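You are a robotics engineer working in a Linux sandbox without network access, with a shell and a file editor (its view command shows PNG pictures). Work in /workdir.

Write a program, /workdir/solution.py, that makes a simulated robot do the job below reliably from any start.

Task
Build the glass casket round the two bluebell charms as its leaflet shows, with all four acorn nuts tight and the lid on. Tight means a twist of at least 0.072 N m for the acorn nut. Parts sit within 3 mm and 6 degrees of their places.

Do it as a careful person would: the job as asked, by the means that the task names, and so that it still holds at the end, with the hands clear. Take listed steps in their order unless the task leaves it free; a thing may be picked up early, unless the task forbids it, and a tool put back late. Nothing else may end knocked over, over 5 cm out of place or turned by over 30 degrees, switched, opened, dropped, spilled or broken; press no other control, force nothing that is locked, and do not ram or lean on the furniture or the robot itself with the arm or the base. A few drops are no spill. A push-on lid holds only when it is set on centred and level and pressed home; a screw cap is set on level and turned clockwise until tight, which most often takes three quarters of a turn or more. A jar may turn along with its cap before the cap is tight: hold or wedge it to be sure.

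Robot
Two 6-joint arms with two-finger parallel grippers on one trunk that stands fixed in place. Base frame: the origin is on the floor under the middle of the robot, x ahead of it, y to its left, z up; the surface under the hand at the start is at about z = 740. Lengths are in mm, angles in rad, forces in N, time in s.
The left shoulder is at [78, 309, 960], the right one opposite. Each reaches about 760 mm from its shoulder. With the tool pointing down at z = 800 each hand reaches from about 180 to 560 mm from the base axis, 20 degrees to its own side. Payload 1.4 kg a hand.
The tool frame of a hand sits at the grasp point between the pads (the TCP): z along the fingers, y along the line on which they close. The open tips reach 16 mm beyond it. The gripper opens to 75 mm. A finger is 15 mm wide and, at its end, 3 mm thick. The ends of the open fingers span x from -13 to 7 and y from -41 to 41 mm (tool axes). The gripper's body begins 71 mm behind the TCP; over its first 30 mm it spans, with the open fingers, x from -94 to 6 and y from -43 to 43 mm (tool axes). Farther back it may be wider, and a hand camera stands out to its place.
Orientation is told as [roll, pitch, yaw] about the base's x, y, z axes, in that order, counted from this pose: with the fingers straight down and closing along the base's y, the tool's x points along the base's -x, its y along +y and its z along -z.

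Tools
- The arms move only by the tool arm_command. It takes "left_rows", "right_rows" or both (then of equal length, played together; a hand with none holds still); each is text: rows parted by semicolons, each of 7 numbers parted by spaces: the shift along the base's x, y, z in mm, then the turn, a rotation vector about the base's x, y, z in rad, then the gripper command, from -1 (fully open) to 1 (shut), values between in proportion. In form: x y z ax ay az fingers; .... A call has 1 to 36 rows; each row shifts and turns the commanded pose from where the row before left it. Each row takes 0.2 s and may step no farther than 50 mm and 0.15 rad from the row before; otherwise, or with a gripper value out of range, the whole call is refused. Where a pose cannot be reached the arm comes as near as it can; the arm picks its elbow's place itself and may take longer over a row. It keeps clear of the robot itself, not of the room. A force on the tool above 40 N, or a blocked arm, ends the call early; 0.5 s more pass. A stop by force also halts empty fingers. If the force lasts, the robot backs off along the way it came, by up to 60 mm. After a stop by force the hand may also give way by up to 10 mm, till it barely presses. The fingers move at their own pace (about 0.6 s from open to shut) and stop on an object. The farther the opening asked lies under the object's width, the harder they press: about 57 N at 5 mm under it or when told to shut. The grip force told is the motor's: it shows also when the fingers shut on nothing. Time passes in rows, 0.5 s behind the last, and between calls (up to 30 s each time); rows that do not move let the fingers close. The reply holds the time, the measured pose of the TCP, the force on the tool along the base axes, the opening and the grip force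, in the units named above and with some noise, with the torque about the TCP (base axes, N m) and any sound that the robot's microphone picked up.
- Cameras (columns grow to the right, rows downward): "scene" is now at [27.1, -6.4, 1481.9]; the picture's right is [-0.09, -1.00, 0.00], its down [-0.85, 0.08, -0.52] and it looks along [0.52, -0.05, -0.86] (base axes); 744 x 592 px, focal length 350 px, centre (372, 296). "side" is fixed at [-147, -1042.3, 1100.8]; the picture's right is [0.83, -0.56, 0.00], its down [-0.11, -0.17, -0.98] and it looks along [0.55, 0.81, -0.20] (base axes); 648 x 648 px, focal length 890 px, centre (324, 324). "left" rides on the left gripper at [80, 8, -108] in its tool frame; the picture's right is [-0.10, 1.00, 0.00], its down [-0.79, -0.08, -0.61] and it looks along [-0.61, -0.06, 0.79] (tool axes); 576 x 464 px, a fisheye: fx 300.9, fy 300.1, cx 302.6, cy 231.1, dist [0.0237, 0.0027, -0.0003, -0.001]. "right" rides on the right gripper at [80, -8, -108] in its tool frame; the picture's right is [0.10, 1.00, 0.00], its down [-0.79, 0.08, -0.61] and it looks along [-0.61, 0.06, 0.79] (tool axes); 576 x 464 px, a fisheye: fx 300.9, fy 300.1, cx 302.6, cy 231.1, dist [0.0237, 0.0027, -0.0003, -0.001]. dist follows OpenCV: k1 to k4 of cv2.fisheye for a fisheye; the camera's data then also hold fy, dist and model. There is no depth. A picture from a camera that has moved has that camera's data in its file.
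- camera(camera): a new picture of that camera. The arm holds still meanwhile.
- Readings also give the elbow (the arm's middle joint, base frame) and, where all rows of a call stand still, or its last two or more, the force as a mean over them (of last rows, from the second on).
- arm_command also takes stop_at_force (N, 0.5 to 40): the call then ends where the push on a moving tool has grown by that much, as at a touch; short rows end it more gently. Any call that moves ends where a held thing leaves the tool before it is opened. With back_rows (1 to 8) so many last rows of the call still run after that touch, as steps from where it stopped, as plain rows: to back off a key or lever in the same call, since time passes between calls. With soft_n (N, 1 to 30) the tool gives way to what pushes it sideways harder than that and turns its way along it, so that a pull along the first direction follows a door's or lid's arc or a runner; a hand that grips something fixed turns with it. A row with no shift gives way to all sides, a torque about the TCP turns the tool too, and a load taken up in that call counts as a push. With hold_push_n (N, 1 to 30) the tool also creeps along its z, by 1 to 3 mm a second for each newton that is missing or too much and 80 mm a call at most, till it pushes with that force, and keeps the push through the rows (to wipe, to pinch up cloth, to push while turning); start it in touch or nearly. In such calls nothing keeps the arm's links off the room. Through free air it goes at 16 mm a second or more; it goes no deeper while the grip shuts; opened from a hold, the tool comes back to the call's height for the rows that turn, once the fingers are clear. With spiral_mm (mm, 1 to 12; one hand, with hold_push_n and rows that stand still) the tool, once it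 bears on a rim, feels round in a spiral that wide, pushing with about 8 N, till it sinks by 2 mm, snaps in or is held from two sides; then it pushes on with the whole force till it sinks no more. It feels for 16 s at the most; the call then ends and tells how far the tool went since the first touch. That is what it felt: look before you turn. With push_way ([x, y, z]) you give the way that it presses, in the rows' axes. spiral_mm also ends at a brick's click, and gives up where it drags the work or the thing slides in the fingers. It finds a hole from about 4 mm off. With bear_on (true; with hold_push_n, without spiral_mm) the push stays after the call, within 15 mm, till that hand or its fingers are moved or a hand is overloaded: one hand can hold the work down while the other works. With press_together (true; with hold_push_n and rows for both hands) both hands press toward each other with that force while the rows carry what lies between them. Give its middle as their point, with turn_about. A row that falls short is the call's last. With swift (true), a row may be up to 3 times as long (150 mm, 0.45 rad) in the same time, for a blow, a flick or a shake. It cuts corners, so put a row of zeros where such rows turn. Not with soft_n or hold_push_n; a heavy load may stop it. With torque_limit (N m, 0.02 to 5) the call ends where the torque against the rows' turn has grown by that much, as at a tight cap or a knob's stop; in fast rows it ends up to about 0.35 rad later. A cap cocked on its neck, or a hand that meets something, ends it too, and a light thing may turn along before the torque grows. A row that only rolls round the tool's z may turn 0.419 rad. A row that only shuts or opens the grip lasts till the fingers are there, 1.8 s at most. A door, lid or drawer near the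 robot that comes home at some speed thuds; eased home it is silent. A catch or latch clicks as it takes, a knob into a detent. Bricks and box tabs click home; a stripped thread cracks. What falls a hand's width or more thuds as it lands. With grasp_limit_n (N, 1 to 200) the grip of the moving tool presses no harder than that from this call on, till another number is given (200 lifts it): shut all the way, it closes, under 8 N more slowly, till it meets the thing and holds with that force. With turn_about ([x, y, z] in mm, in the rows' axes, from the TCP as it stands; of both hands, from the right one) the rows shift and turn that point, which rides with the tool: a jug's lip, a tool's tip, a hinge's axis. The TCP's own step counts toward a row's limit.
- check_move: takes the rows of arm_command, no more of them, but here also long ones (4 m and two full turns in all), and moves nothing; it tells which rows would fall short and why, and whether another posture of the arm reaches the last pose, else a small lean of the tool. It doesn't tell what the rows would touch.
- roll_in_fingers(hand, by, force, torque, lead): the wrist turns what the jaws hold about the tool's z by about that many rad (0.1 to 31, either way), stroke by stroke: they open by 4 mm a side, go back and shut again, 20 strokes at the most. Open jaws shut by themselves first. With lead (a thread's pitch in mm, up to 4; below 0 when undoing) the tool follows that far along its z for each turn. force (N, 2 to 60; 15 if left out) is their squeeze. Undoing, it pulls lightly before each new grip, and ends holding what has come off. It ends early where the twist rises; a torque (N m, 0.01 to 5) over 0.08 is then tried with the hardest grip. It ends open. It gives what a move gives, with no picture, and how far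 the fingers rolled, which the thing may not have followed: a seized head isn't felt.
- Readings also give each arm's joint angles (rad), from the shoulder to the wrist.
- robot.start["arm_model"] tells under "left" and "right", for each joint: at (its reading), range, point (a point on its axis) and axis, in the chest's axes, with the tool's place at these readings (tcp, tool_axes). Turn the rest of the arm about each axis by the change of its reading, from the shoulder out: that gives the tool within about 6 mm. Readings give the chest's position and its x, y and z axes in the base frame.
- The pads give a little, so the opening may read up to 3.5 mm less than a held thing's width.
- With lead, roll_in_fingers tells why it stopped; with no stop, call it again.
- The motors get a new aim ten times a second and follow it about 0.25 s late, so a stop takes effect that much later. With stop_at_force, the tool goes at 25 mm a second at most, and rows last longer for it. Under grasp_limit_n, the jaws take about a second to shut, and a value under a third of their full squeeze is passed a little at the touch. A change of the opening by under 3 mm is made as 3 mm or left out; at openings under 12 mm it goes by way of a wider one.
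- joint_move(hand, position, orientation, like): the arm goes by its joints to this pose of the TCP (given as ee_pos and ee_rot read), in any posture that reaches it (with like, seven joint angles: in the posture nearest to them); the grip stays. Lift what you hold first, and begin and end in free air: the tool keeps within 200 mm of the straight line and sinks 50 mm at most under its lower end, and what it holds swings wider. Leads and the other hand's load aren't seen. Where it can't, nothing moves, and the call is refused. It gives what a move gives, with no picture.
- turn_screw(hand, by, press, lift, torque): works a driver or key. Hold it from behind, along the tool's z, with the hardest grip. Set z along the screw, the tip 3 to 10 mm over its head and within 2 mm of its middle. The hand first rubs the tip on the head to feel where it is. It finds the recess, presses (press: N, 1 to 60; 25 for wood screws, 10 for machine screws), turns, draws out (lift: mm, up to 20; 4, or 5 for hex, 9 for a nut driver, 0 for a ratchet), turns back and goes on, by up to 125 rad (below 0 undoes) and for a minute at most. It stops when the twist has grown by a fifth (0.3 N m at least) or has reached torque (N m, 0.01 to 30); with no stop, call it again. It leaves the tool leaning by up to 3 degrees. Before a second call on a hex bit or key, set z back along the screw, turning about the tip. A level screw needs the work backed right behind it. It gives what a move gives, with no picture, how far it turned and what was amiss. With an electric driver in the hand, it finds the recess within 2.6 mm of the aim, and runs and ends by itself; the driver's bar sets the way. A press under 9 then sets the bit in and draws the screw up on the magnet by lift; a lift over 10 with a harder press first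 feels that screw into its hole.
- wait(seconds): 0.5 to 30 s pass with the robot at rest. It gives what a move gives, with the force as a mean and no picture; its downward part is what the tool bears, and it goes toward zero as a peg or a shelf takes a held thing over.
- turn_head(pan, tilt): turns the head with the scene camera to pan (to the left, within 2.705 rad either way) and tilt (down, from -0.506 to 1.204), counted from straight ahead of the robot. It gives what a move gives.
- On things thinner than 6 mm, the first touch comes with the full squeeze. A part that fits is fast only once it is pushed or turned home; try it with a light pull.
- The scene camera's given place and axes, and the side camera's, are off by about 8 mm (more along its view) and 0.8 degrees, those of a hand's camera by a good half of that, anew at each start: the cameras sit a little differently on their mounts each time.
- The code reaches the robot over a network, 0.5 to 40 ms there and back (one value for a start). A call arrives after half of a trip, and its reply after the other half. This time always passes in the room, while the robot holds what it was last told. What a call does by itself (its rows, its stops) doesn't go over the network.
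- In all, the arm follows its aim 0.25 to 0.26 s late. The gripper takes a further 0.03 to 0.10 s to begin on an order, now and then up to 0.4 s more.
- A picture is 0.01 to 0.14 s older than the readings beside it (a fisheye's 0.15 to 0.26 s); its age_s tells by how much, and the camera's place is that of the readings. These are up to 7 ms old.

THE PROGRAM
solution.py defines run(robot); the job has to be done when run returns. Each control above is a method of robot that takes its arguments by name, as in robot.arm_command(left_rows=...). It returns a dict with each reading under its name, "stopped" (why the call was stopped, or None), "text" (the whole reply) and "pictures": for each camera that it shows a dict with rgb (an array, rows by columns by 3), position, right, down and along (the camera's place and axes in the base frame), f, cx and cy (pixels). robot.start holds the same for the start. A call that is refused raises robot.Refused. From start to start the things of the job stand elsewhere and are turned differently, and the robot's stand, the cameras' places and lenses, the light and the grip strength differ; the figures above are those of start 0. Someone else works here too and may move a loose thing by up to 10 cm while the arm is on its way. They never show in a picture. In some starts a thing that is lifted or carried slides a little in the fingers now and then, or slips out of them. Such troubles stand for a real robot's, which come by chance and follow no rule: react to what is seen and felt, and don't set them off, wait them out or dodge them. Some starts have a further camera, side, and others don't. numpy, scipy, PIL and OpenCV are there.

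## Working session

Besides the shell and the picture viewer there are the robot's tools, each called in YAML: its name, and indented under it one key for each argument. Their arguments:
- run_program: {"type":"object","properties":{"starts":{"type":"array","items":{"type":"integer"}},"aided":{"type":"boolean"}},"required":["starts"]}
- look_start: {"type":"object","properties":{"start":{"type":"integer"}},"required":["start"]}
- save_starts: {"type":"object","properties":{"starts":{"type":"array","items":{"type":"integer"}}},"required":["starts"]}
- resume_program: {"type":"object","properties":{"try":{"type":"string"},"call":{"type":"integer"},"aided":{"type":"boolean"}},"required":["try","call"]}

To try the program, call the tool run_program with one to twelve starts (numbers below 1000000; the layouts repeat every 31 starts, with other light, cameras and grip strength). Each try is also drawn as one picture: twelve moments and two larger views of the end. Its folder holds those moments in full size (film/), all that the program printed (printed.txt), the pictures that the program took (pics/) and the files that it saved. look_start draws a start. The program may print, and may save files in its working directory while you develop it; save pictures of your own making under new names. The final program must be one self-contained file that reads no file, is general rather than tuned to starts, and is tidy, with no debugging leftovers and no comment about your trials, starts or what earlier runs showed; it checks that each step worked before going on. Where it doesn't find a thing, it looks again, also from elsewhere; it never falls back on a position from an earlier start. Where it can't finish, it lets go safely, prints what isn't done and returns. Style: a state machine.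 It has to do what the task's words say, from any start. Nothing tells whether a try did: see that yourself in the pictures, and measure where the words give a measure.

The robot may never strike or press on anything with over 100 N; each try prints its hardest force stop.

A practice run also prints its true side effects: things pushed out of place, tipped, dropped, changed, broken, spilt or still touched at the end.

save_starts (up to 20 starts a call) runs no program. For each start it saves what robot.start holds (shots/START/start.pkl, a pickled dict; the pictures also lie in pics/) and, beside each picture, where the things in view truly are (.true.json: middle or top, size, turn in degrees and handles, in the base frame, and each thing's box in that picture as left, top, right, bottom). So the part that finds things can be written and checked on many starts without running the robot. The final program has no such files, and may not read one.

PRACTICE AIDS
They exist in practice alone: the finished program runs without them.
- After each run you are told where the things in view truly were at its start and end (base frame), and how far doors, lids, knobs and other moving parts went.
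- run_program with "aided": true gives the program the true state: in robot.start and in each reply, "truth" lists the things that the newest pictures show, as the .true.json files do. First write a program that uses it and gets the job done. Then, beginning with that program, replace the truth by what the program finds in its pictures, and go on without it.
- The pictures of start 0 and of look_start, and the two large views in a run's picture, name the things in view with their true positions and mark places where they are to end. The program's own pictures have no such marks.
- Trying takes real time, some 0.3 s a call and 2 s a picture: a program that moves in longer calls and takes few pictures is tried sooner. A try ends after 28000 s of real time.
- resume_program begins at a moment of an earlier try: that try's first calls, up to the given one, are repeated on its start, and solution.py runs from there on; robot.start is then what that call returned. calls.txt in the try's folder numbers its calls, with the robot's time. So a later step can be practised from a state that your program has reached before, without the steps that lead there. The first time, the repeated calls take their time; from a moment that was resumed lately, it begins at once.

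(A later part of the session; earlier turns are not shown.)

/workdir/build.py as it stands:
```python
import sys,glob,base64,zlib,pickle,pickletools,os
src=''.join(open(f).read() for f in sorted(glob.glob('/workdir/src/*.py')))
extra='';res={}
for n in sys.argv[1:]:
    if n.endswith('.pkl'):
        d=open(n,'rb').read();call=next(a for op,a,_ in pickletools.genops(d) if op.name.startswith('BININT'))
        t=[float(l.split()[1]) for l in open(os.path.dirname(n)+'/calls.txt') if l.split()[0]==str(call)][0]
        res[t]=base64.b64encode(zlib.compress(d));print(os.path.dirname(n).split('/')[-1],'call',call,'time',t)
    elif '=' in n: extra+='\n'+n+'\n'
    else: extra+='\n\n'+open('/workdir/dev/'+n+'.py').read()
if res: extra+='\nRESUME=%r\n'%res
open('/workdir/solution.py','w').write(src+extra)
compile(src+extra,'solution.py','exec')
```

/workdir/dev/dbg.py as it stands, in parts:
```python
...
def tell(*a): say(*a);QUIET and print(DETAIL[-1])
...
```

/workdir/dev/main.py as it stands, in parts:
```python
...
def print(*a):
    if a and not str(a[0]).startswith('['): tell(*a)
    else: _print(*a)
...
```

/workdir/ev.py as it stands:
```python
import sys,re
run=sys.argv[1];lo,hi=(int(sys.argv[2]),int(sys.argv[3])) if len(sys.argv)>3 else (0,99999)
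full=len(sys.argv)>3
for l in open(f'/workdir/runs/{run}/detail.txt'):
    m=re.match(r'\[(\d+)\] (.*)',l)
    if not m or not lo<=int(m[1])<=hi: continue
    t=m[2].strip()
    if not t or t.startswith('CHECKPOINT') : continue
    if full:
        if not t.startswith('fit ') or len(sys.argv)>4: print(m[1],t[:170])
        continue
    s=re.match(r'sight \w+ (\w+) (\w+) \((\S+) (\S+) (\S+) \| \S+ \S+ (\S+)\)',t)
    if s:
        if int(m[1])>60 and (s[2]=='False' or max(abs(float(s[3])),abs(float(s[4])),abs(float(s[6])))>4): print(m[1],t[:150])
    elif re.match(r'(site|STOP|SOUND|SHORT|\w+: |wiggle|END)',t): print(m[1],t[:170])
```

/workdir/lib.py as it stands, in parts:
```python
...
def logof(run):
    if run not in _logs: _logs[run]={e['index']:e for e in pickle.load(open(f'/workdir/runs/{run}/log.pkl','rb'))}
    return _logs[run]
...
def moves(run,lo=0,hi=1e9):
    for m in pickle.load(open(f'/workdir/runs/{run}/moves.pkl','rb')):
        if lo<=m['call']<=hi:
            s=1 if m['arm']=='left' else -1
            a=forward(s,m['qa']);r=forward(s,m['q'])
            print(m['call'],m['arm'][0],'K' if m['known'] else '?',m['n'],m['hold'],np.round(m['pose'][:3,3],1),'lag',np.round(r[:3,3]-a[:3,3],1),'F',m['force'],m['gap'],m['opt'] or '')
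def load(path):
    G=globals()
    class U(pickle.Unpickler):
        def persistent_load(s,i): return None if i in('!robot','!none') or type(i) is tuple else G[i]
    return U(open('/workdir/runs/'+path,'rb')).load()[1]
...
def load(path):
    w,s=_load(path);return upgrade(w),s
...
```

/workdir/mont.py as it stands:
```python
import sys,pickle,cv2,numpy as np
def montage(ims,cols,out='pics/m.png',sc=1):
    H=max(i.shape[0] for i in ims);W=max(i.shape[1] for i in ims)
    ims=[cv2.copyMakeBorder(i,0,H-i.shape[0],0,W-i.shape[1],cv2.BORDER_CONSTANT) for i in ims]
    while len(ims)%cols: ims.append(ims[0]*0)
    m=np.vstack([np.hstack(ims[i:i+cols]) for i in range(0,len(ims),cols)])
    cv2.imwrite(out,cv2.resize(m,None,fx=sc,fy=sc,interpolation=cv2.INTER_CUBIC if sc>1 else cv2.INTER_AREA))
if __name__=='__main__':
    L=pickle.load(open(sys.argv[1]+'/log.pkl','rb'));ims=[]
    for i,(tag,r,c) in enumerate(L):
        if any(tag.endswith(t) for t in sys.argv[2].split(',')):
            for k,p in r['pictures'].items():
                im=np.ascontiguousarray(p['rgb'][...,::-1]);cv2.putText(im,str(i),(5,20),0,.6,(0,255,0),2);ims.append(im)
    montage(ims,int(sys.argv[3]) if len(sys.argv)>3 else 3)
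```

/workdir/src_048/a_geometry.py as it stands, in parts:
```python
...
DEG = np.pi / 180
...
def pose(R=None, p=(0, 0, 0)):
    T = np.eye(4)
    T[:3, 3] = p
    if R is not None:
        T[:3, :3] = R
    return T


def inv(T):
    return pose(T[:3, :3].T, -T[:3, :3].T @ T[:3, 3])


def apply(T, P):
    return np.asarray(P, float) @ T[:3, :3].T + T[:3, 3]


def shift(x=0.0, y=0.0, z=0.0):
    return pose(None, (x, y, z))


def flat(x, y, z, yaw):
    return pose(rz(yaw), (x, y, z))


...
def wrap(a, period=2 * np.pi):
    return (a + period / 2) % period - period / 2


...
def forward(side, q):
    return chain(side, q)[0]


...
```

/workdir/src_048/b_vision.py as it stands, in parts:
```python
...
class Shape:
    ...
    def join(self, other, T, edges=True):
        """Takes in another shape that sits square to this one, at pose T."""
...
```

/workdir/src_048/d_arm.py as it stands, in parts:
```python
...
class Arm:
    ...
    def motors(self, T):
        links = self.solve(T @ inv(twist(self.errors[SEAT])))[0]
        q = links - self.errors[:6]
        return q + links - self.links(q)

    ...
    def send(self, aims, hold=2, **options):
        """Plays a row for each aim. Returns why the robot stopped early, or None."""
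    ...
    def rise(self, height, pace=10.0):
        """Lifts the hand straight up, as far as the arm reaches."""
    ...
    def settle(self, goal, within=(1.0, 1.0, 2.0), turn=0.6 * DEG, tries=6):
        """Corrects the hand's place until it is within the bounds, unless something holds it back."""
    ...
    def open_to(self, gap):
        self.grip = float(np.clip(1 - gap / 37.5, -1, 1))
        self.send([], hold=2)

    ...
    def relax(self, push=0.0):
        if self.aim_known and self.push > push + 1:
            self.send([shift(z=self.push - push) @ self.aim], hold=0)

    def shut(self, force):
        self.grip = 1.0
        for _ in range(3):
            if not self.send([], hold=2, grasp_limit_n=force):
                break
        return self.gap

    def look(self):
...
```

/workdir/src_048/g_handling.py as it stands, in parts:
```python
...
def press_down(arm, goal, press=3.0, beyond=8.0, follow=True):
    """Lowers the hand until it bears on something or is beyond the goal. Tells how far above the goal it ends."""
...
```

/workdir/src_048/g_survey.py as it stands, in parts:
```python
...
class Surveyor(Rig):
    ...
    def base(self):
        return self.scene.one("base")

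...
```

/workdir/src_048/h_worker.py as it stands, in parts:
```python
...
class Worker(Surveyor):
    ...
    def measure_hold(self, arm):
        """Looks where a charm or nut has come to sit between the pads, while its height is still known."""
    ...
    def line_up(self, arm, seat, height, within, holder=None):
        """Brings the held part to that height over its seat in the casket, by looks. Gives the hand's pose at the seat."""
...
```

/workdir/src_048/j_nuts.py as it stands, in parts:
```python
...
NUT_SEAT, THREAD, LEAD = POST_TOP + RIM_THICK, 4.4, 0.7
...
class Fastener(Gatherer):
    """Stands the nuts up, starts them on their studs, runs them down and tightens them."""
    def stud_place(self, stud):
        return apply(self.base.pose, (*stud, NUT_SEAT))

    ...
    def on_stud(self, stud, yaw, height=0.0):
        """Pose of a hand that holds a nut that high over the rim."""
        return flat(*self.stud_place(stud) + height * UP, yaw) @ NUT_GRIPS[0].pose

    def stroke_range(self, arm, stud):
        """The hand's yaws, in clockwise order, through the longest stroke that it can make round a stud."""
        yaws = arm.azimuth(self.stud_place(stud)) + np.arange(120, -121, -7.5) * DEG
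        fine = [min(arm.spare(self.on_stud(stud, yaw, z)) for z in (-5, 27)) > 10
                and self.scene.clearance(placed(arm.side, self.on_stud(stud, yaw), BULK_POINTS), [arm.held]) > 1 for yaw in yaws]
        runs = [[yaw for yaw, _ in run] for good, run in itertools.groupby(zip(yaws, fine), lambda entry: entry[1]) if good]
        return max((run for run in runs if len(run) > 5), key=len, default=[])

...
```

```bash
cd /workdir && ls runs/048_start161/ck_*fit_nuts* | head -3; cat > dev/exp.py <<'EOF'
def state_now(w):
    tr=w.robot.last_truth;b=[t for t in tr if t['name']=='casket base'][0];B=flat(*b['centre'][:2],740,b['yaw']*DEG);out=[]
    for c in tr:
        if c['name']=='bluebell charm':
            p=apply(inv(B),c['centre']);out.append((round(p[0]),round(p[1]),round(wrap((c['yaw']-b['yaw'])*DEG,np.pi)/DEG)))
    n=[(t['centre'][2],t['tilt']) for t in tr if t['name']=='acorn nut' and t['centre'][2]>800]
    return ' '.join('%d,%d,%d'%o for o in sorted(out))+' n%d/%d'%n[0]
def start_nut(self,arm,stud):
    yaws=self.stroke_range(arm,stud)[1:];yaws=yaws[4:]
    for k in range(14):
        force=(30,3)[k%2];a=(k//2)*2.2
        arm.shut(30)
        seat=inv(self.base.pose)@self.on_stud(stud,yaws[0])@arm.hold
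        seat[:3,3]=(*(stud+1.1*np.array([np.cos(a),np.sin(a)])),NUT_SEAT)
        goal=self.line_up(arm,seat,THREAD+5,0.5);s0=state_now(self)
        arm.shut(force)
        height=THREAD+press_down(arm,shift(z=THREAD)@goal,0,beyond=3)
        off=(arm.pose@arm.hold)[:3,3]-self.stud_place(stud)
        arm.look();s1=state_now(self)
        axis=shift(*self.stud_place(stud))
        stroke=lambda ys:[forward(arm.side,arm.motors(axis@flat(0,0,height-7,y-yaws[0])@inv(axis)@goal)) for y in ys]
        arm.send(stroke(yaws[:7]));arm.look();s2=state_now(self)
        arm.shut(30)
        arm.send(stroke(list(yaws[:7][::-1])+[yaws[0]+d*DEG for d in (7,14,21)]));arm.rise(14,4);arm.look();s3=state_now(self)
        tell(force,np.round(off,1),s0,'|',s1,'|',s2,'|',s3,arm.gap)
    raise SystemExit
Fastener.start_nut=start_nut
EOF
python3 build.py dbg $(ls runs/048_start161/ck_*fit_nuts* | head -1) QUIET=True MAXSET=0 exp main
```

```text
runs/048_start161/ck_0606_fit_nuts.pkl
runs/048_start161/ck_0681_fit_nuts.pkl
runs/048_start161/ck_0833_fit_nuts.pkl
048_start161 call 606 time 1000.5
```

resume_program:
  try: "048_start161"
  call: 606
  aided: true

```text
start 161: the program ran to its end; ended at 1411 s after 377 calls; force stops 0; side effects: none; picture: runs/049_start161/film.png
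truly, at the start (base frame, mm): casket base middle [554.0, 144.0, 773.0], turned -174.0 degrees; velvet cushion middle [392.0, 207.0, 746.0], turned 50.0 degrees; bluebell charm middle [359.0, -230.0, 746.0], turned 4.0 degrees; bluebell charm middle [481.0, -31.0, 746.0], turned 15.0 degrees; long pane middle [554.0, 419.0, 771.0], turned -71.0 degrees; short pane middle [509.0, 403.0, 771.0], turned -71.0 degrees; long pane middle [463.0, 387.0, 771.0], turned -71.0 degrees; short pane middle [418.0, 371.0, 771.0], turned -71.0 degrees; casket rim middle [590.0, 8.0, 759.0], turned -90.0 degrees; casket lid middle [367.0, 2.0, 753.0], turned -29.0 degrees; acorn nut middle [417.0, 88.0, 747.0], turned 129.0 degrees; acorn nut middle [347.0, 96.0, 747.0], turned 19.0 degrees; acorn nut middle [408.0, -176.0, 755.0], turned -4.0 degrees; acorn nut middle [726.0, -98.0, 747.0], turned -55.0 degrees; glass pearl middle [460.0, -345.0, 755.0], turned 0.0 degrees; pane board middle [486.0, 395.0, 750.0], turned -71.0 degrees
truly, at the end (base frame, mm): casket base middle [377.0, -5.0, 773.0], turned -93.0 degrees; velvet cushion middle [376.0, -5.0, 758.0], turned -93.0 degrees; bluebell charm middle [383.0, -32.0, 767.0], turned -93.0 degrees; bluebell charm middle [385.0, 21.0, 767.0], turned -87.0 degrees; long pane middle [340.0, -3.0, 775.0], turned 87.0 degrees; short pane middle [374.0, -62.0, 775.0], turned -3.0 degrees; long pane middle [414.0, -7.0, 775.0], turned -93.0 degrees; short pane middle [380.0, 52.0, 775.0], turned -3.0 degrees; casket rim middle [377.0, -5.0, 800.0], turned -93.0 degrees; casket lid middle [362.0, -346.0, 753.0], turned -90.0 degrees; acorn nut middle [417.0, 88.0, 747.0], turned 129.0 degrees; acorn nut middle [350.0, -25.0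, 770.0], turned 143.0 degrees; acorn nut middle [408.0, -173.0, 754.0], turned 81.0 degrees; acorn nut middle [387.0, 134.0, 746.0], turned 43.0 degrees; rim board middle [591.0, 8.0, 748.0], turned -90.0 degrees; acorn board middle [510.0, -146.0, 744.0], turned -90.0 degrees
[689] 30 [ 0.  -0.8  2.9] -26,9,0 26,9,0 n821/1 | -25,9,0 28,8,0 n815/0 | -25,9,0 28,8,0 n815/0 | -25,9,0 28,8,0 n828/1 11.6
[711] 3 [-0.  -2.1  3.8] -25,9,0 28,8,0 n820/0 | -25,9,0 28,8,0 n816/0 | -25,9,1 28,8,1 n816/0 | -25,9,1 28,8,1 n827/1 11.6
[739] 30 [1.3 0.5 3. ] -25,9,0 27,8,0 n821/0 | -24,10,-2 27,8,0 n815/0 | -24,10,-2 27,8,0 n815/0 | -24,10,-2 28,8,0 n827/1 11.6
[762] 3 [ 0.6 -0.1  2.6] -24,10,-2 28,8,0 n820/0 | -24,10,-2 28,8,-1 n815/0 | -24,10,-2 28,8,-1 n815/0 | -24,10,-2 28,8,-1 n826/1 11.6
[796] 30 [0.3 0.1 0.6] -24,10,-2 28,8,-1 n823/0 | -24,11,-2 28,9,-1 n815/0 | -24,11,-2 28,9,-1 n815/0 | -24,11,-2 28,9,-1 n826/1 11.6
[832] 3 [-0.7  0.3  0.6] -24,11,-2 28,9,-1 n824/0 | -29,6,9 25,7,3 n815/0 | -29,6,9 25,7,3 n815/0 | -29,6,9 25,7,3 n826/1 11.6
[876] 30 [ 0.4 -0.8  0.2] -29,6,9 25,7,3 n824/0 | -29,6,9 25,7,3 n815/0 | -29,6,9 25,7,3 n815/0 | -28,7,9 25,7,3 n826/1 11.6
[913] 3 [ 0.9 -1.3 -0. ] -28,7,9 25,7,3 n824/0 | -29,7,8 25,7,2 n815/0 | -29,7,8 25,7,2 n815/0 | -29,7,8 25,7,2 n826/0 11.6
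[962] 30 [0.8 0.7 0.1] -29,7,8 25,7,2 n825/0 | -29,6,8 25,7,3 n815/0 | -29,6,8 25,7,3 n815/0 | -29,6,8 25,7,3 n827/0 11.6
[983] fit_nuts: the nut slipped out of the fingers
[983] END recover setbacks 1 tight 0 seated 8
```

```bash
cd /workdir && export OMP_NUM_THREADS=1; python3 - <<'EOF'
from lib import *
r='049_start161'
L=logof(r)
def tr(i): return [(t['name'][:8],t['centre'],t['yaw'],t.get('tilt')) for t in L[i]['truth'] if ('nut' in t['name'] and t['centre'][2]>800) or 'base' in t['name']]
for lo,hi in ((812,829),(724,735),(698,707)):
    moves(r,lo,hi)
    for i in [k for k in L if lo<=k<=hi]: print(i,tr(i))
    print()
EOF
python3 ev.py 049_start161 800 832 | cut -c1-150
```

```text
812 l K 0 1 [412.5  43.9 831.1] lag [-1.3 -1.5 -1.9] F [-1.5  1.  -0.5] 11.6 
814 l K 1 1 [409.8  45.7 827.2] lag [-1.6 -1.1 -2.9] F [ 1.3  0.2 -0.8] 11.6 
815 l K 1 1 [409.7  45.7 827.2] lag [-2.  -0.8 -4. ] F [-0.2  0.1 -0.5] 11.6 
816 l K 1 1 [410.2  45.5 828.5] lag [-1.8 -0.3 -3.7] F [-3.9  1.2 -0.5] 11.6 
817 l K 0 1 [410.4  45.2 828.7] lag [-1.8 -0.9 -3.4] F [-0.8  0.2 -0.6] 11.6 
819 l K 0 2 [410.5  45.1 828.7] lag [-1.7 -0.9 -3.4] F [0.2 0.  0.7] 11.6 {'grasp_limit_n': 3}
820 l K 1 1 [410.7  44.9 828.6] lag [-1.3 -1.  -1. ] F [-0.2  0.  -1. ] 11.6 
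821 l K 1 1 [411.2  44.8 827.3] lag [-0.6 -1.4  0.2] F [ 0.6 -0.7  0.3] 11.6 
822 l K 1 1 [411.   44.8 825.2] lag [-0.1 -1.6  0.7] F [1.1 1.1 0.1] 11.6 
823 l K 1 1 [410.3  45.1 823. ] lag [-0.2 -1.6  1. ] F [ 0.1 -0.4  0.8] 11.6 
824 l K 1 1 [410.7  44.7 820.8] lag [ 0.8 -1.1  1.3] F [-0.8 -0.5  0.5] 12.0 
825 l K 1 1 [410.4  45.  819.4] lag [ 0.7 -1.4  2.5] F [-0.5 -0.1  2.6] 12.0 
827 l K 7 2 [411.   44.8 818.5] lag [-0.4 -0.9  6.2] F [-0.3  0.4  3.1] 12.0 
829 l K 0 2 [410.9  44.8 818.5] lag [-0.5 -0.9  6.2] F [-1.2  1.   2.3] 11.6 {'grasp_limit_n': 30}
813 [('casket b', [371.0, -11.0, 773.0], -91.0, 0), ('acorn nu', [411.0, 44.0, 827.0], -118.0, 0)]
818 [('casket b', [371.0, -11.0, 773.0], -91.0, 0), ('acorn nu', [408.0, 45.0, 824.0], -119.0, 0)]
826 [('casket b', [371.0, -11.0, 773.0], -91.0, 0), ('acorn nu', [409.0, 45.0, 815.0], -119.0, 0)]
828 [('casket b', [371.0, -11.0, 773.0], -91.0, 0), ('acorn nu', [409.0, 45.0, 815.0], -162.0, 0)]

724 l K 0 1 [410.1  45.5 827.7] lag [-0.2 -0.9 -0.3] F [ 1.5 -1.   0.8] 11.6 
726 l K 0 2 [410.1  45.5 827.7] lag [-0.2 -0.9 -0.3] F [ 0.5 -0.4 -0.1] 11.6 {'grasp_limit_n': 30}
727 l K 1 1 [410.4  44.9 825.9] lag [-0.1 -1.3  0.4] F [ 0.3 -0.3  0.3] 11.6 
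728 l K 1 1 [410.3  45.1 824.2] lag [-0.3 -1.6  1.2] F [ 0.6  0.3 -1.1] 11.6 
729 l K 1 1 [410.8  45.3 823.1] lag [ 0.2 -1.6  2.7] F [-0.3 -0.2  0.9] 11.6 
730 l K 1 1 [410.9  45.7 821.7] lag [ 0.6 -1.5  3.8] F [ 0.4 -1.5  2.3] 11.6 
731 l K 1 1 [411.   45.6 821.5] lag [ 1.1 -1.5  6. ] F [1.4 0.1 3.1] 11.6 
732 l K 1 1 [411.   45.5 821.4] lag [ 1.  -1.7  8.4] F [ 1.2 -0.2  4.4] 11.6 
734 l K 7 2 [411.   44.8 821.2] lag [-0.3 -0.1  6.8] F [-1.7  1.4  3.2] 11.6 
725 [('casket b', [370.0, -11.0, 773.0], -90.0, 0), ('acorn nu', [408.0, 46.0, 821.0], -118.0, 0)]
733 [('casket b', [371.0, -11.0, 773.0], -91.0, 0), ('acorn nu', [408.0, 46.0, 815.0], -118.0, 0)]
735 [('casket b', [371.0, -11.0, 773.0], -91.0, 0), ('acorn nu', [408.0, 46.0, 815.0], -162.0, 0)]

699 l K 0 2 [409.9  44.  826.9] lag [0.5 0.8 0.7] F [-0.5  0.4 -0.2] 11.6 {'grasp_limit_n': 3}
700 l K 1 1 [410.   42.4 825.6] lag [ 0.5 -0.5  1.9] F [0.  1.1 0.1] 11.6 
701 l K 1 1 [409.4  42.8 822.8] lag [-0.  -0.8  1.6] F [ 2.  -0.8 -0.8] 11.6 
702 l K 1 1 [409.7  42.6 822.7] lag [ 0.1 -1.4  4. ] F [-0.2  0.5  2.2] 11.6 
703 l K 1 1 [409.8  42.6 822.5] lag [ 0.2 -2.   6.3] F [-0.6 -0.3  3.1] 11.6 
704 l K 1 1 [409.8  42.6 822.4] lag [ 0.4 -1.6  8.7] F [-0.2  0.2  3.7] 11.6 
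706 l K 7 2 [408.8  43.5 822.3] lag [-1.  -0.6  6.9] F [ 0.6 -0.6  2.5] 11.6 
698 [('casket b', [370.0, -11.0, 773.0], -90.0, 0), ('acorn nu', [408.0, 44.0, 820.0], -118.0, 0)]
705 [('casket b', [370.0, -11.0, 773.0], -90.0, 0), ('acorn nu', [407.0, 43.0, 816.0], -118.0, 0)]
707 [('casket b', [370.0, -11.0, 773.0], -91.0, 0), ('acorn nu', [406.0, 44.0, 816.0], -162.0, 0)]

810 sight left base True (0.36 0.25 0.66 | 0.00 0.00 0.05) 27 27
810 miss [ 0.71 -0.14  1.19] [0.07 0.05 0.08]
813 sight left base True (-0.79 0.14 -0.16 | 0.00 0.00 -0.03) 27 27
813 miss [-2.51  1.34 -2.97] [ 0.12  0.24 -0.17]
818 sight left base True (0.21 -0.40 0.08 | 0.00 0.00 0.05) 27 27
818 miss [-0.12 -0.29 -0.51] [ 0.01 -0.04  0.24]
832 3 [-0.7  0.3  0.6] -24,11,-2 28,9,-1 n824/0 | -29,6,9 25,7,3 n815/0 | -29,6,9 25,7,3 n815/0 | -29,6,9 25,7,3 n826/1 11.6
```

```bash
cd /workdir && export OMP_NUM_THREADS=1; cat > fr.py <<'EOF'
from lib import *
for r in sys.argv[1:]:
    M=pickle.load(open(f'runs/{r}/moves.pkl','rb'))
    for arm in ('left','right'):
        ms=[m for m in M if m['arm']==arm and m['known'] and m['n']==1 and m['hold']==1 and abs(m['force']).max()<2.2 and m['pose'][2,3]>818 and m['pose'][2,3]<850]
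        dq=np.array([m['q']-m['q0'] for m in ms])/DEG;lag=np.array([m['qa']-m['q'] for m in ms])/DEG
        print(r,arm,len(ms))
        for j in range(6):
            s=''
            for sg in (1,-1):
                k=dq[:,j]*sg>0.06
                s+=' %+d: n%3d %s'%(sg,k.sum(),np.round(np.percentile(lag[k,j],[10,50,90]),2) if k.sum()>2 else '')
            k=abs(dq[:,j])<0.02
            print('  j',j,s,' still',k.sum(),np.round(np.percentile(lag[k,j],[2,50,98]),2) if k.sum()>2 else '')
EOF
python3 fr.py 049_start161 048_start166; grep -n "BAIL\b\|^RECESS\|RECESS_FLOOR" src/c_shapes.py src/e_scene.py | head; grep -n -A14 "def charm_shape" src/c_shapes.py
```

```text
049_start161 left 150
  j 0  +1: n 17 [-0.33 -0.21  0.04] -1: n 31 [-0.4  -0.26 -0.1 ]  still 42 [-0.5  -0.18  0.14]
  j 1  +1: n 40 [-0.34  0.1   0.39] -1: n 22 [-0.67 -0.39  0.02]  still 40 [-0.57 -0.1   0.46]
  j 2  +1: n 69 [-0.49 -0.18  0.31] -1: n 38 [-0.65 -0.24  0.06]  still 20 [-0.83 -0.27  0.33]
  j 3  +1: n 30 [0.01 0.26 0.49] -1: n 81 [-0.31  0.13  0.4 ]  still 18 [-0.34  0.28  0.72]
  j 4  +1: n 29 [-0.09  0.05  0.21] -1: n 23 [-0.25 -0.01  0.11]  still 54 [-0.15  0.07  0.22]
  j 5  +1: n 31 [-0.48 -0.2  -0.02] -1: n 32 [-0.52 -0.24 -0.08]  still 40 [-0.68 -0.19  0.09]
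049_start161 right 0
src/c_shapes.py:10:RECESS, RECESS_FLOOR, BAIL = 26.2, 10.0, np.array([30.3, 0, 4.5])
src/c_shapes.py:89:    shape.circle((BAIL[0], 0, BAIL[2]), 4.9, 12, 2.3)
src/c_shapes.py:90:    shape.rod((19, 0, BAIL[2]), (25, 0, BAIL[2]), 2, 4)
  File "/workdir/fr.py", line 11, in <module>
    k=dq[:,j]*sg>0.06
      ~~^^^^^
IndexError: too many indices for array: array is 1-dimensional, but 2 were indexed
```

```bash
cd /workdir && python3 - <<'EOF'
s=open('dev/exp.py').read()
s=s[:s.index('def start_nut')]+'''def start_nut(self,arm,stud):
    yaws=self.stroke_range(arm,stud)[1:];yaws=yaws[4:]
    for k,(r,h) in enumerate([(0,3),(0,4),(0,5),(.6,3.5),(.6,3.5),(.6,4.5),(1,3.5),(1,3.5),(1,4.5),(1,4.5),(0,7),(1.4,3.5),(1.4,3.5),(1.4,3.5),(1.8,3.5),(1.8,3.5),(2.2,3.5)]):
        a=k*2.2
        seat=inv(self.base.pose)@self.on_stud(stud,yaws[0])@arm.hold
        seat[:3,3]=(*(stud+r*np.array([np.cos(a),np.sin(a)])),NUT_SEAT)
        goal=self.line_up(arm,seat,THREAD+h,0.5);s0=state_now(self)
        off=(arm.pose@arm.hold)[:3,3]-self.stud_place(stud)
        nut,arm.held=arm.held,None
        arm.open_to(17);arm.send([],hold=1)
        arm.look();s1=state_now(self);g=arm.gap
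        arm.open_to(22)
        arm.settle(self.on_stud(stud,yaws[0],4.5),(1,1,.7),DEG,5);arm.relax()
        if not 9<arm.shut(30)<16: tell('LOST',np.round(off,1),s0,'|',s1);break
        arm.look();s2=state_now(self)
        z=(arm.pose@arm.hold)[2,3];arm.hold=inv(arm.pose)@shift(z=self.stud_place(stud)[2]+4-z)@arm.pose@arm.hold;arm.held=nut
        self.measure_hold(arm)
        arm.rise(14,4);arm.look();s3=state_now(self)
        tell(np.round(off,1),g,s0,'|',s1,'|',s2,'|',s3)
    raise SystemExit
Fastener.start_nut=start_nut
'''
open('dev/exp.py','w').write(s)
EOF
python3 build.py dbg runs/048_start161/ck_0606_fit_nuts.pkl QUIET=True MAXSET=0 exp main
```

```text
048_start161 call 606 time 1000.5
```

resume_program:
  try: "048_start161"
  call: 606
  aided: true

```text
start 161: the program ran to its end; ended at 1268 s after 274 calls; force stops 0; side effects: none; picture: runs/050_start161/film.png
truly, at the start (base frame, mm): casket base middle [554.0, 144.0, 773.0], turned -174.0 degrees; velvet cushion middle [392.0, 207.0, 746.0], turned 50.0 degrees; bluebell charm middle [359.0, -230.0, 746.0], turned 4.0 degrees; bluebell charm middle [481.0, -31.0, 746.0], turned 15.0 degrees; long pane middle [554.0, 419.0, 771.0], turned -71.0 degrees; short pane middle [509.0, 403.0, 771.0], turned -71.0 degrees; long pane middle [463.0, 387.0, 771.0], turned -71.0 degrees; short pane middle [418.0, 371.0, 771.0], turned -71.0 degrees; casket rim middle [590.0, 8.0, 759.0], turned -90.0 degrees; casket lid middle [367.0, 2.0, 753.0], turned -29.0 degrees; acorn nut middle [417.0, 88.0, 747.0], turned 129.0 degrees; acorn nut middle [347.0, 96.0, 747.0], turned 19.0 degrees; acorn nut middle [408.0, -176.0, 755.0], turned -4.0 degrees; acorn nut middle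 [726.0, -98.0, 747.0], turned -55.0 degrees; glass pearl middle [460.0, -345.0, 755.0], turned 0.0 degrees; pane board middle [486.0, 395.0, 750.0], turned -71.0 degrees
truly, at the end (base frame, mm): casket base middle [386.0, 6.0, 773.0], turned -94.0 degrees; velvet cushion middle [386.0, 5.0, 758.0], turned -93.0 degrees; bluebell charm middle [393.0, -22.0, 767.0], turned -93.0 degrees; bluebell charm middle [395.0, 30.0, 767.0], turned -93.0 degrees; long pane middle [349.0, 8.0, 775.0], turned 86.0 degrees; short pane middle [383.0, -52.0, 775.0], turned -4.0 degrees; long pane middle [424.0, 3.0, 775.0], turned -94.0 degrees; short pane middle [390.0, 62.0, 775.0], turned -4.0 degrees; casket rim middle [386.0, 5.0, 800.0], turned -93.0 degrees; casket lid middle [362.0, -346.0, 753.0], turned -90.0 degrees; acorn nut middle [417.0, 88.0, 747.0], turned 129.0 degrees; acorn nut middle [417.0, 43.0, 770.0], turned 161.0 degrees; acorn nut middle [408.0, -173.0, 754.0], turned 81.0 degrees; acorn nut middle [387.0, 134.0, 746.0], turned 43.0 degrees; rim board middle [591.0, 8.0, 748.0], turned -90.0 degrees; acorn board middle [510.0, -146.0, 744.0], turned -90.0 degrees
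[673] [0.1 0.5 7.1] 17.0 -26,9,2 26,9,1 n818/0 | -26,9,2 26,9,1 n815/0 | -26,8,1 26,8,1 n815/0 | -26,8,1 27,9,0 n828/1
[707] [-0.3  0.  10. ] 16.6 -26,8,1 27,8,1 n821/1 | -26,8,1 27,8,1 n815/0 | -26,8,1 26,9,1 n815/0 | -26,7,1 26,9,1 n826/5
[778] [0.4 0.2 9.9] 17.6 -25,8,1 27,9,1 n821/2 | -26,7,1 27,8,1 n815/0 | -26,7,1 27,8,1 n815/0 | -25,9,1 27,8,1 n825/4
[846] [-0.4  0.5  7.6] 16.6 -26,8,1 27,8,0 n818/1 | -25,7,1 28,8,1 n815/0 | -25,7,1 28,8,1 n815/0 | -25,7,1 27,9,1 n828/1
[880] fit_nuts: list index out of range
[880] Traceback (most recent call last):
  File "solution.py", line 3008, in step
    following = getattr(self, state)()
  File "solution.py", line 3267, in fit_nuts
    self.start_nut(self.fetch(nut, self.plan_nut(nut, STUDS[k])), STUDS[k])
    ~~~~~~~~~~~~~~^^^^^^^^^^^^^^^^^^^^^^^^^^^^^^^^^^^^^^^^^^^^^^^^^^^^^^^^^
  File "solution.py", line 3500, in start_nut
    arm.look();s1=state_now(self);g=arm.gap
                  ~~~~~~~~~^^^^^^
  File "solution.py", line 3489, in state_now
    return ' '.join('%d,%d,%d'%o for o in sorted(out))+' n%d/%d'%n[0]
                                                                 ~^^^
IndexError: list index out of range

[880] END recover setbacks 1 tight 0 seated 8
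```

```bash
cd /workdir && export OMP_NUM_THREADS=1; python3 ev.py 050_start161 676 882 | grep -v sight | cut -c1-130; python3 - <<'EOF'
from lib import *
r='050_start161'
L=logof(r)
def tr(i): return [(t['name'][:8],t['centre'],t['yaw'],t.get('tilt')) for t in L[i]['truth'] if ('nut' in t['name'] and t['centre'][2]>765) or 'base' in t['name']]
moves(r,868,881)
for i in [k for k in L if 835<=k]: print(i,tr(i))
EOF
```

```text
676 miss [  0.33  -0.16 -10.85] [-0.26 -0.31  0.31]
687 miss [-1.29  0.81 -0.41] [0.08 0.16 0.17]
693 miss [ 0.26 -0.05 -1.65] [-0.1  -0.05 -0.14]
704 gripped nut 0.5 17 (-0.20 -0.04 -0.00 | -0.00 -0.00 -0.05)
707 [-0.3  0.  10. ] 16.6 -26,8,1 27,8,1 n821/1 | -26,8,1 27,8,1 n815/0 | -26,8,1 26,9,1 n815/0 | -26,7,1 26,9,1 n826/5
709 miss [ 5.95 -1.39 -7.14] [-0.73 -0.75 -0.23]
720 miss [1.13 0.05 2.16] [-0.07 -0.03 -0.77]
730 miss [ 0.83  1.11 -0.41] [-0.01 -0.15  0.31]
734 miss [ 0.76  1.08 -0.21] [ 0.07 -0.15  0.14]
744 miss [ 1.31  0.98 -0.88] [-0.14  0.18 -0.55]
754 miss [0.96 0.44 0.66] [-0.04  0.02 -0.29]
775 gripped nut 0.51 17 (-1.81 0.11 -0.01 | 0.02 0.02 0.06)
778 [0.4 0.2 9.9] 17.6 -25,8,1 27,9,1 n821/2 | -26,7,1 27,8,1 n815/0 | -26,7,1 27,8,1 n815/0 | -25,9,1 27,8,1 n825/4
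780 miss [ 5.07  0.16 -6.27] [-0.68 -0.51 -1.14]
789 miss [ 1.28 -0.41  1.3 ] [ 0.   -0.03 -0.54]
799 miss [ 1.22 -0.08  0.49] [-0.07 -0.01 -0.47]
806 miss [ 1.26 -0.16  0.74] [-0.08 -0.07 -0.35]
811 miss [ 1.2   0.66 -1.16] [-0.04 -0.09 -0.34]
821 miss [ 1.4  -0.02  0.39] [-0.12 -0.06 -0.16]
844 gripped nut 0.27 17 (-1.64 -0.07 -0.00 | -0.00 0.00 0.01)
846 [-0.4  0.5  7.6] 16.6 -26,8,1 27,8,0 n818/1 | -25,7,1 28,8,1 n815/0 | -25,7,1 28,8,1 n815/0 | -25,7,1 27,9,1 n828/1
848 miss [ -2.63   0.08 -12.9 ] [-0.19 -0.07  0.53]
857 miss [0.45 0.44 0.27] [0.02 0.09 0.01]
867 miss [-1.12 -0.04 -1.27] [ 0.16  0.12 -0.02]
877 miss [ 0.44  0.27 -0.15] [-0.09 -0.2   0.04]
880 fit_nuts: list index out of range
880 Traceback (most recent call last):
880 None
880 END recover setbacks 1 tight 0 seated 8
868 l K 1 1 [425.2  58.6 826.3] lag [-0.2  0.2 -0.3] F [-0.7 -0.5 -1.3] 11.6 
869 l K 1 1 [425.3  58.6 826.8] lag [-1.6  0.6 -1. ] F [-2.5  1.9 -1.4] 11.6 
870 l K 1 1 [428.3  56.2 828.6] lag [ 0.5 -1.1  0.9] F [ 0.5 -0.3  1.1] 11.6 
871 l K 1 1 [427.1  57.1 828.2] lag [ 1.5 -1.4  1.7] F [0.7 0.4 0.6] 11.6 
872 l K 1 1 [425.5  57.6 826.3] lag [ 0.8 -1.4  0.5] F [-0.2  0.4 -0.5] 11.6 
873 l K 1 1 [425.2  57.7 826.4] lag [ 0.1 -1.  -0.5] F [0.7 1.1 0.5] 11.6 
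874 l K 1 1 [425.3  57.7 827.2] lag [-0.6 -0.5 -0.8] F [-0.7  1.   0.4] 11.6 
875 l K 1 1 [425.3  57.7 827.2] lag [-1.4 -0.2 -0.9] F [-1.   0.1 -0.8] 11.6 
876 l K 0 1 [425.3  57.7 827.2] lag [-1.4 -0.3 -0.9] F [-0.7  1.1 -0.3] 11.6 
878 l K 0 2 [426.2  57.4 828.2] lag [-0.1  0.1  0.1] F [-1.2  1.6 -1.2] 17.6 
879 l K 0 1 [426.2  57.3 827.9] lag [-0.2 -0.3 -0.2] F [-0.6 -1.1  0.8] 17.6 
842 [('casket b', [387.0, 5.0, 773.0], -94.0, 0), ('acorn nu', [428.0, 59.0, 815.0], -119.0, 0)]
844 [('casket b', [387.0, 5.0, 773.0], -94.0, 0), ('acorn nu', [428.0, 59.0, 815.0], -119.0, 0)]
846 [('casket b', [386.0, 6.0, 773.0], -94.0, 0), ('acorn nu', [428.0, 60.0, 828.0], -118.0, 1)]
848 [('casket b', [386.0, 6.0, 773.0], -94.0, 0), ('acorn nu', [426.0, 57.0, 831.0], -119.0, 1)]
857 [('casket b', [386.0, 6.0, 773.0], -94.0, 0), ('acorn nu', [423.0, 57.0, 818.0], -118.0, 1)]
867 [('casket b', [386.0, 6.0, 773.0], -94.0, 0), ('acorn nu', [425.0, 58.0, 819.0], -118.0, 1)]
877 [('casket b', [386.0, 6.0, 773.0], -94.0, 0), ('acorn nu', [423.0, 57.0, 818.0], -118.0, 1)]
880 [('casket b', [386.0, 6.0, 773.0], -94.0, 0), ('acorn nu', [417.0, 43.0, 770.0], 161.0, 90)]
```

```bash
cd /workdir; ls; wc -l src/*.py
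```

```text
an4.py
an5.py
build.py
bund.py
cal1.py
cal2.py
cal3.py
caldata.pkl
ch.py
cmp.py
crop.py
dev
dry.py
dry_all.txt
dry_out.txt
e1.py
e2.py
e3.py
e4.py
ed.py
ev.py
final.py
fr.py
g_base.pkl
g_base.py
g_fing.pkl
g_fing.py
g_rest.py
jolt.py
kin.py
layouts.pkl
layouts.py
lib.py
lint.py
lint2.py
lst.py
mklay.py
mont.py
ov.pkl
pics
rows.pkl
runs
shots
show.py
solution.py
src
src_031
src_036
src_037
src_042
src_045
src_046
src_048
start0
sv.py
t.py
t2.py
t3.py
t4.py
t5.py
t6.py
t7.py
t8.py
zoff.py
   186 src/a_geometry.py
   309 src/b_vision.py
   197 src/c_shapes.py
   316 src/d_arm.py
   296 src/e_scene.py
   180 src/f_chart.py
   133 src/f_sight.py
   110 src/f_small.py
   249 src/g_handling.py
   226 src/g_survey.py
   336 src/h_worker.py
   193 src/i_reach.py
   246 src/j_nuts.py
   390 src/k_builder.py
  3367 total
```

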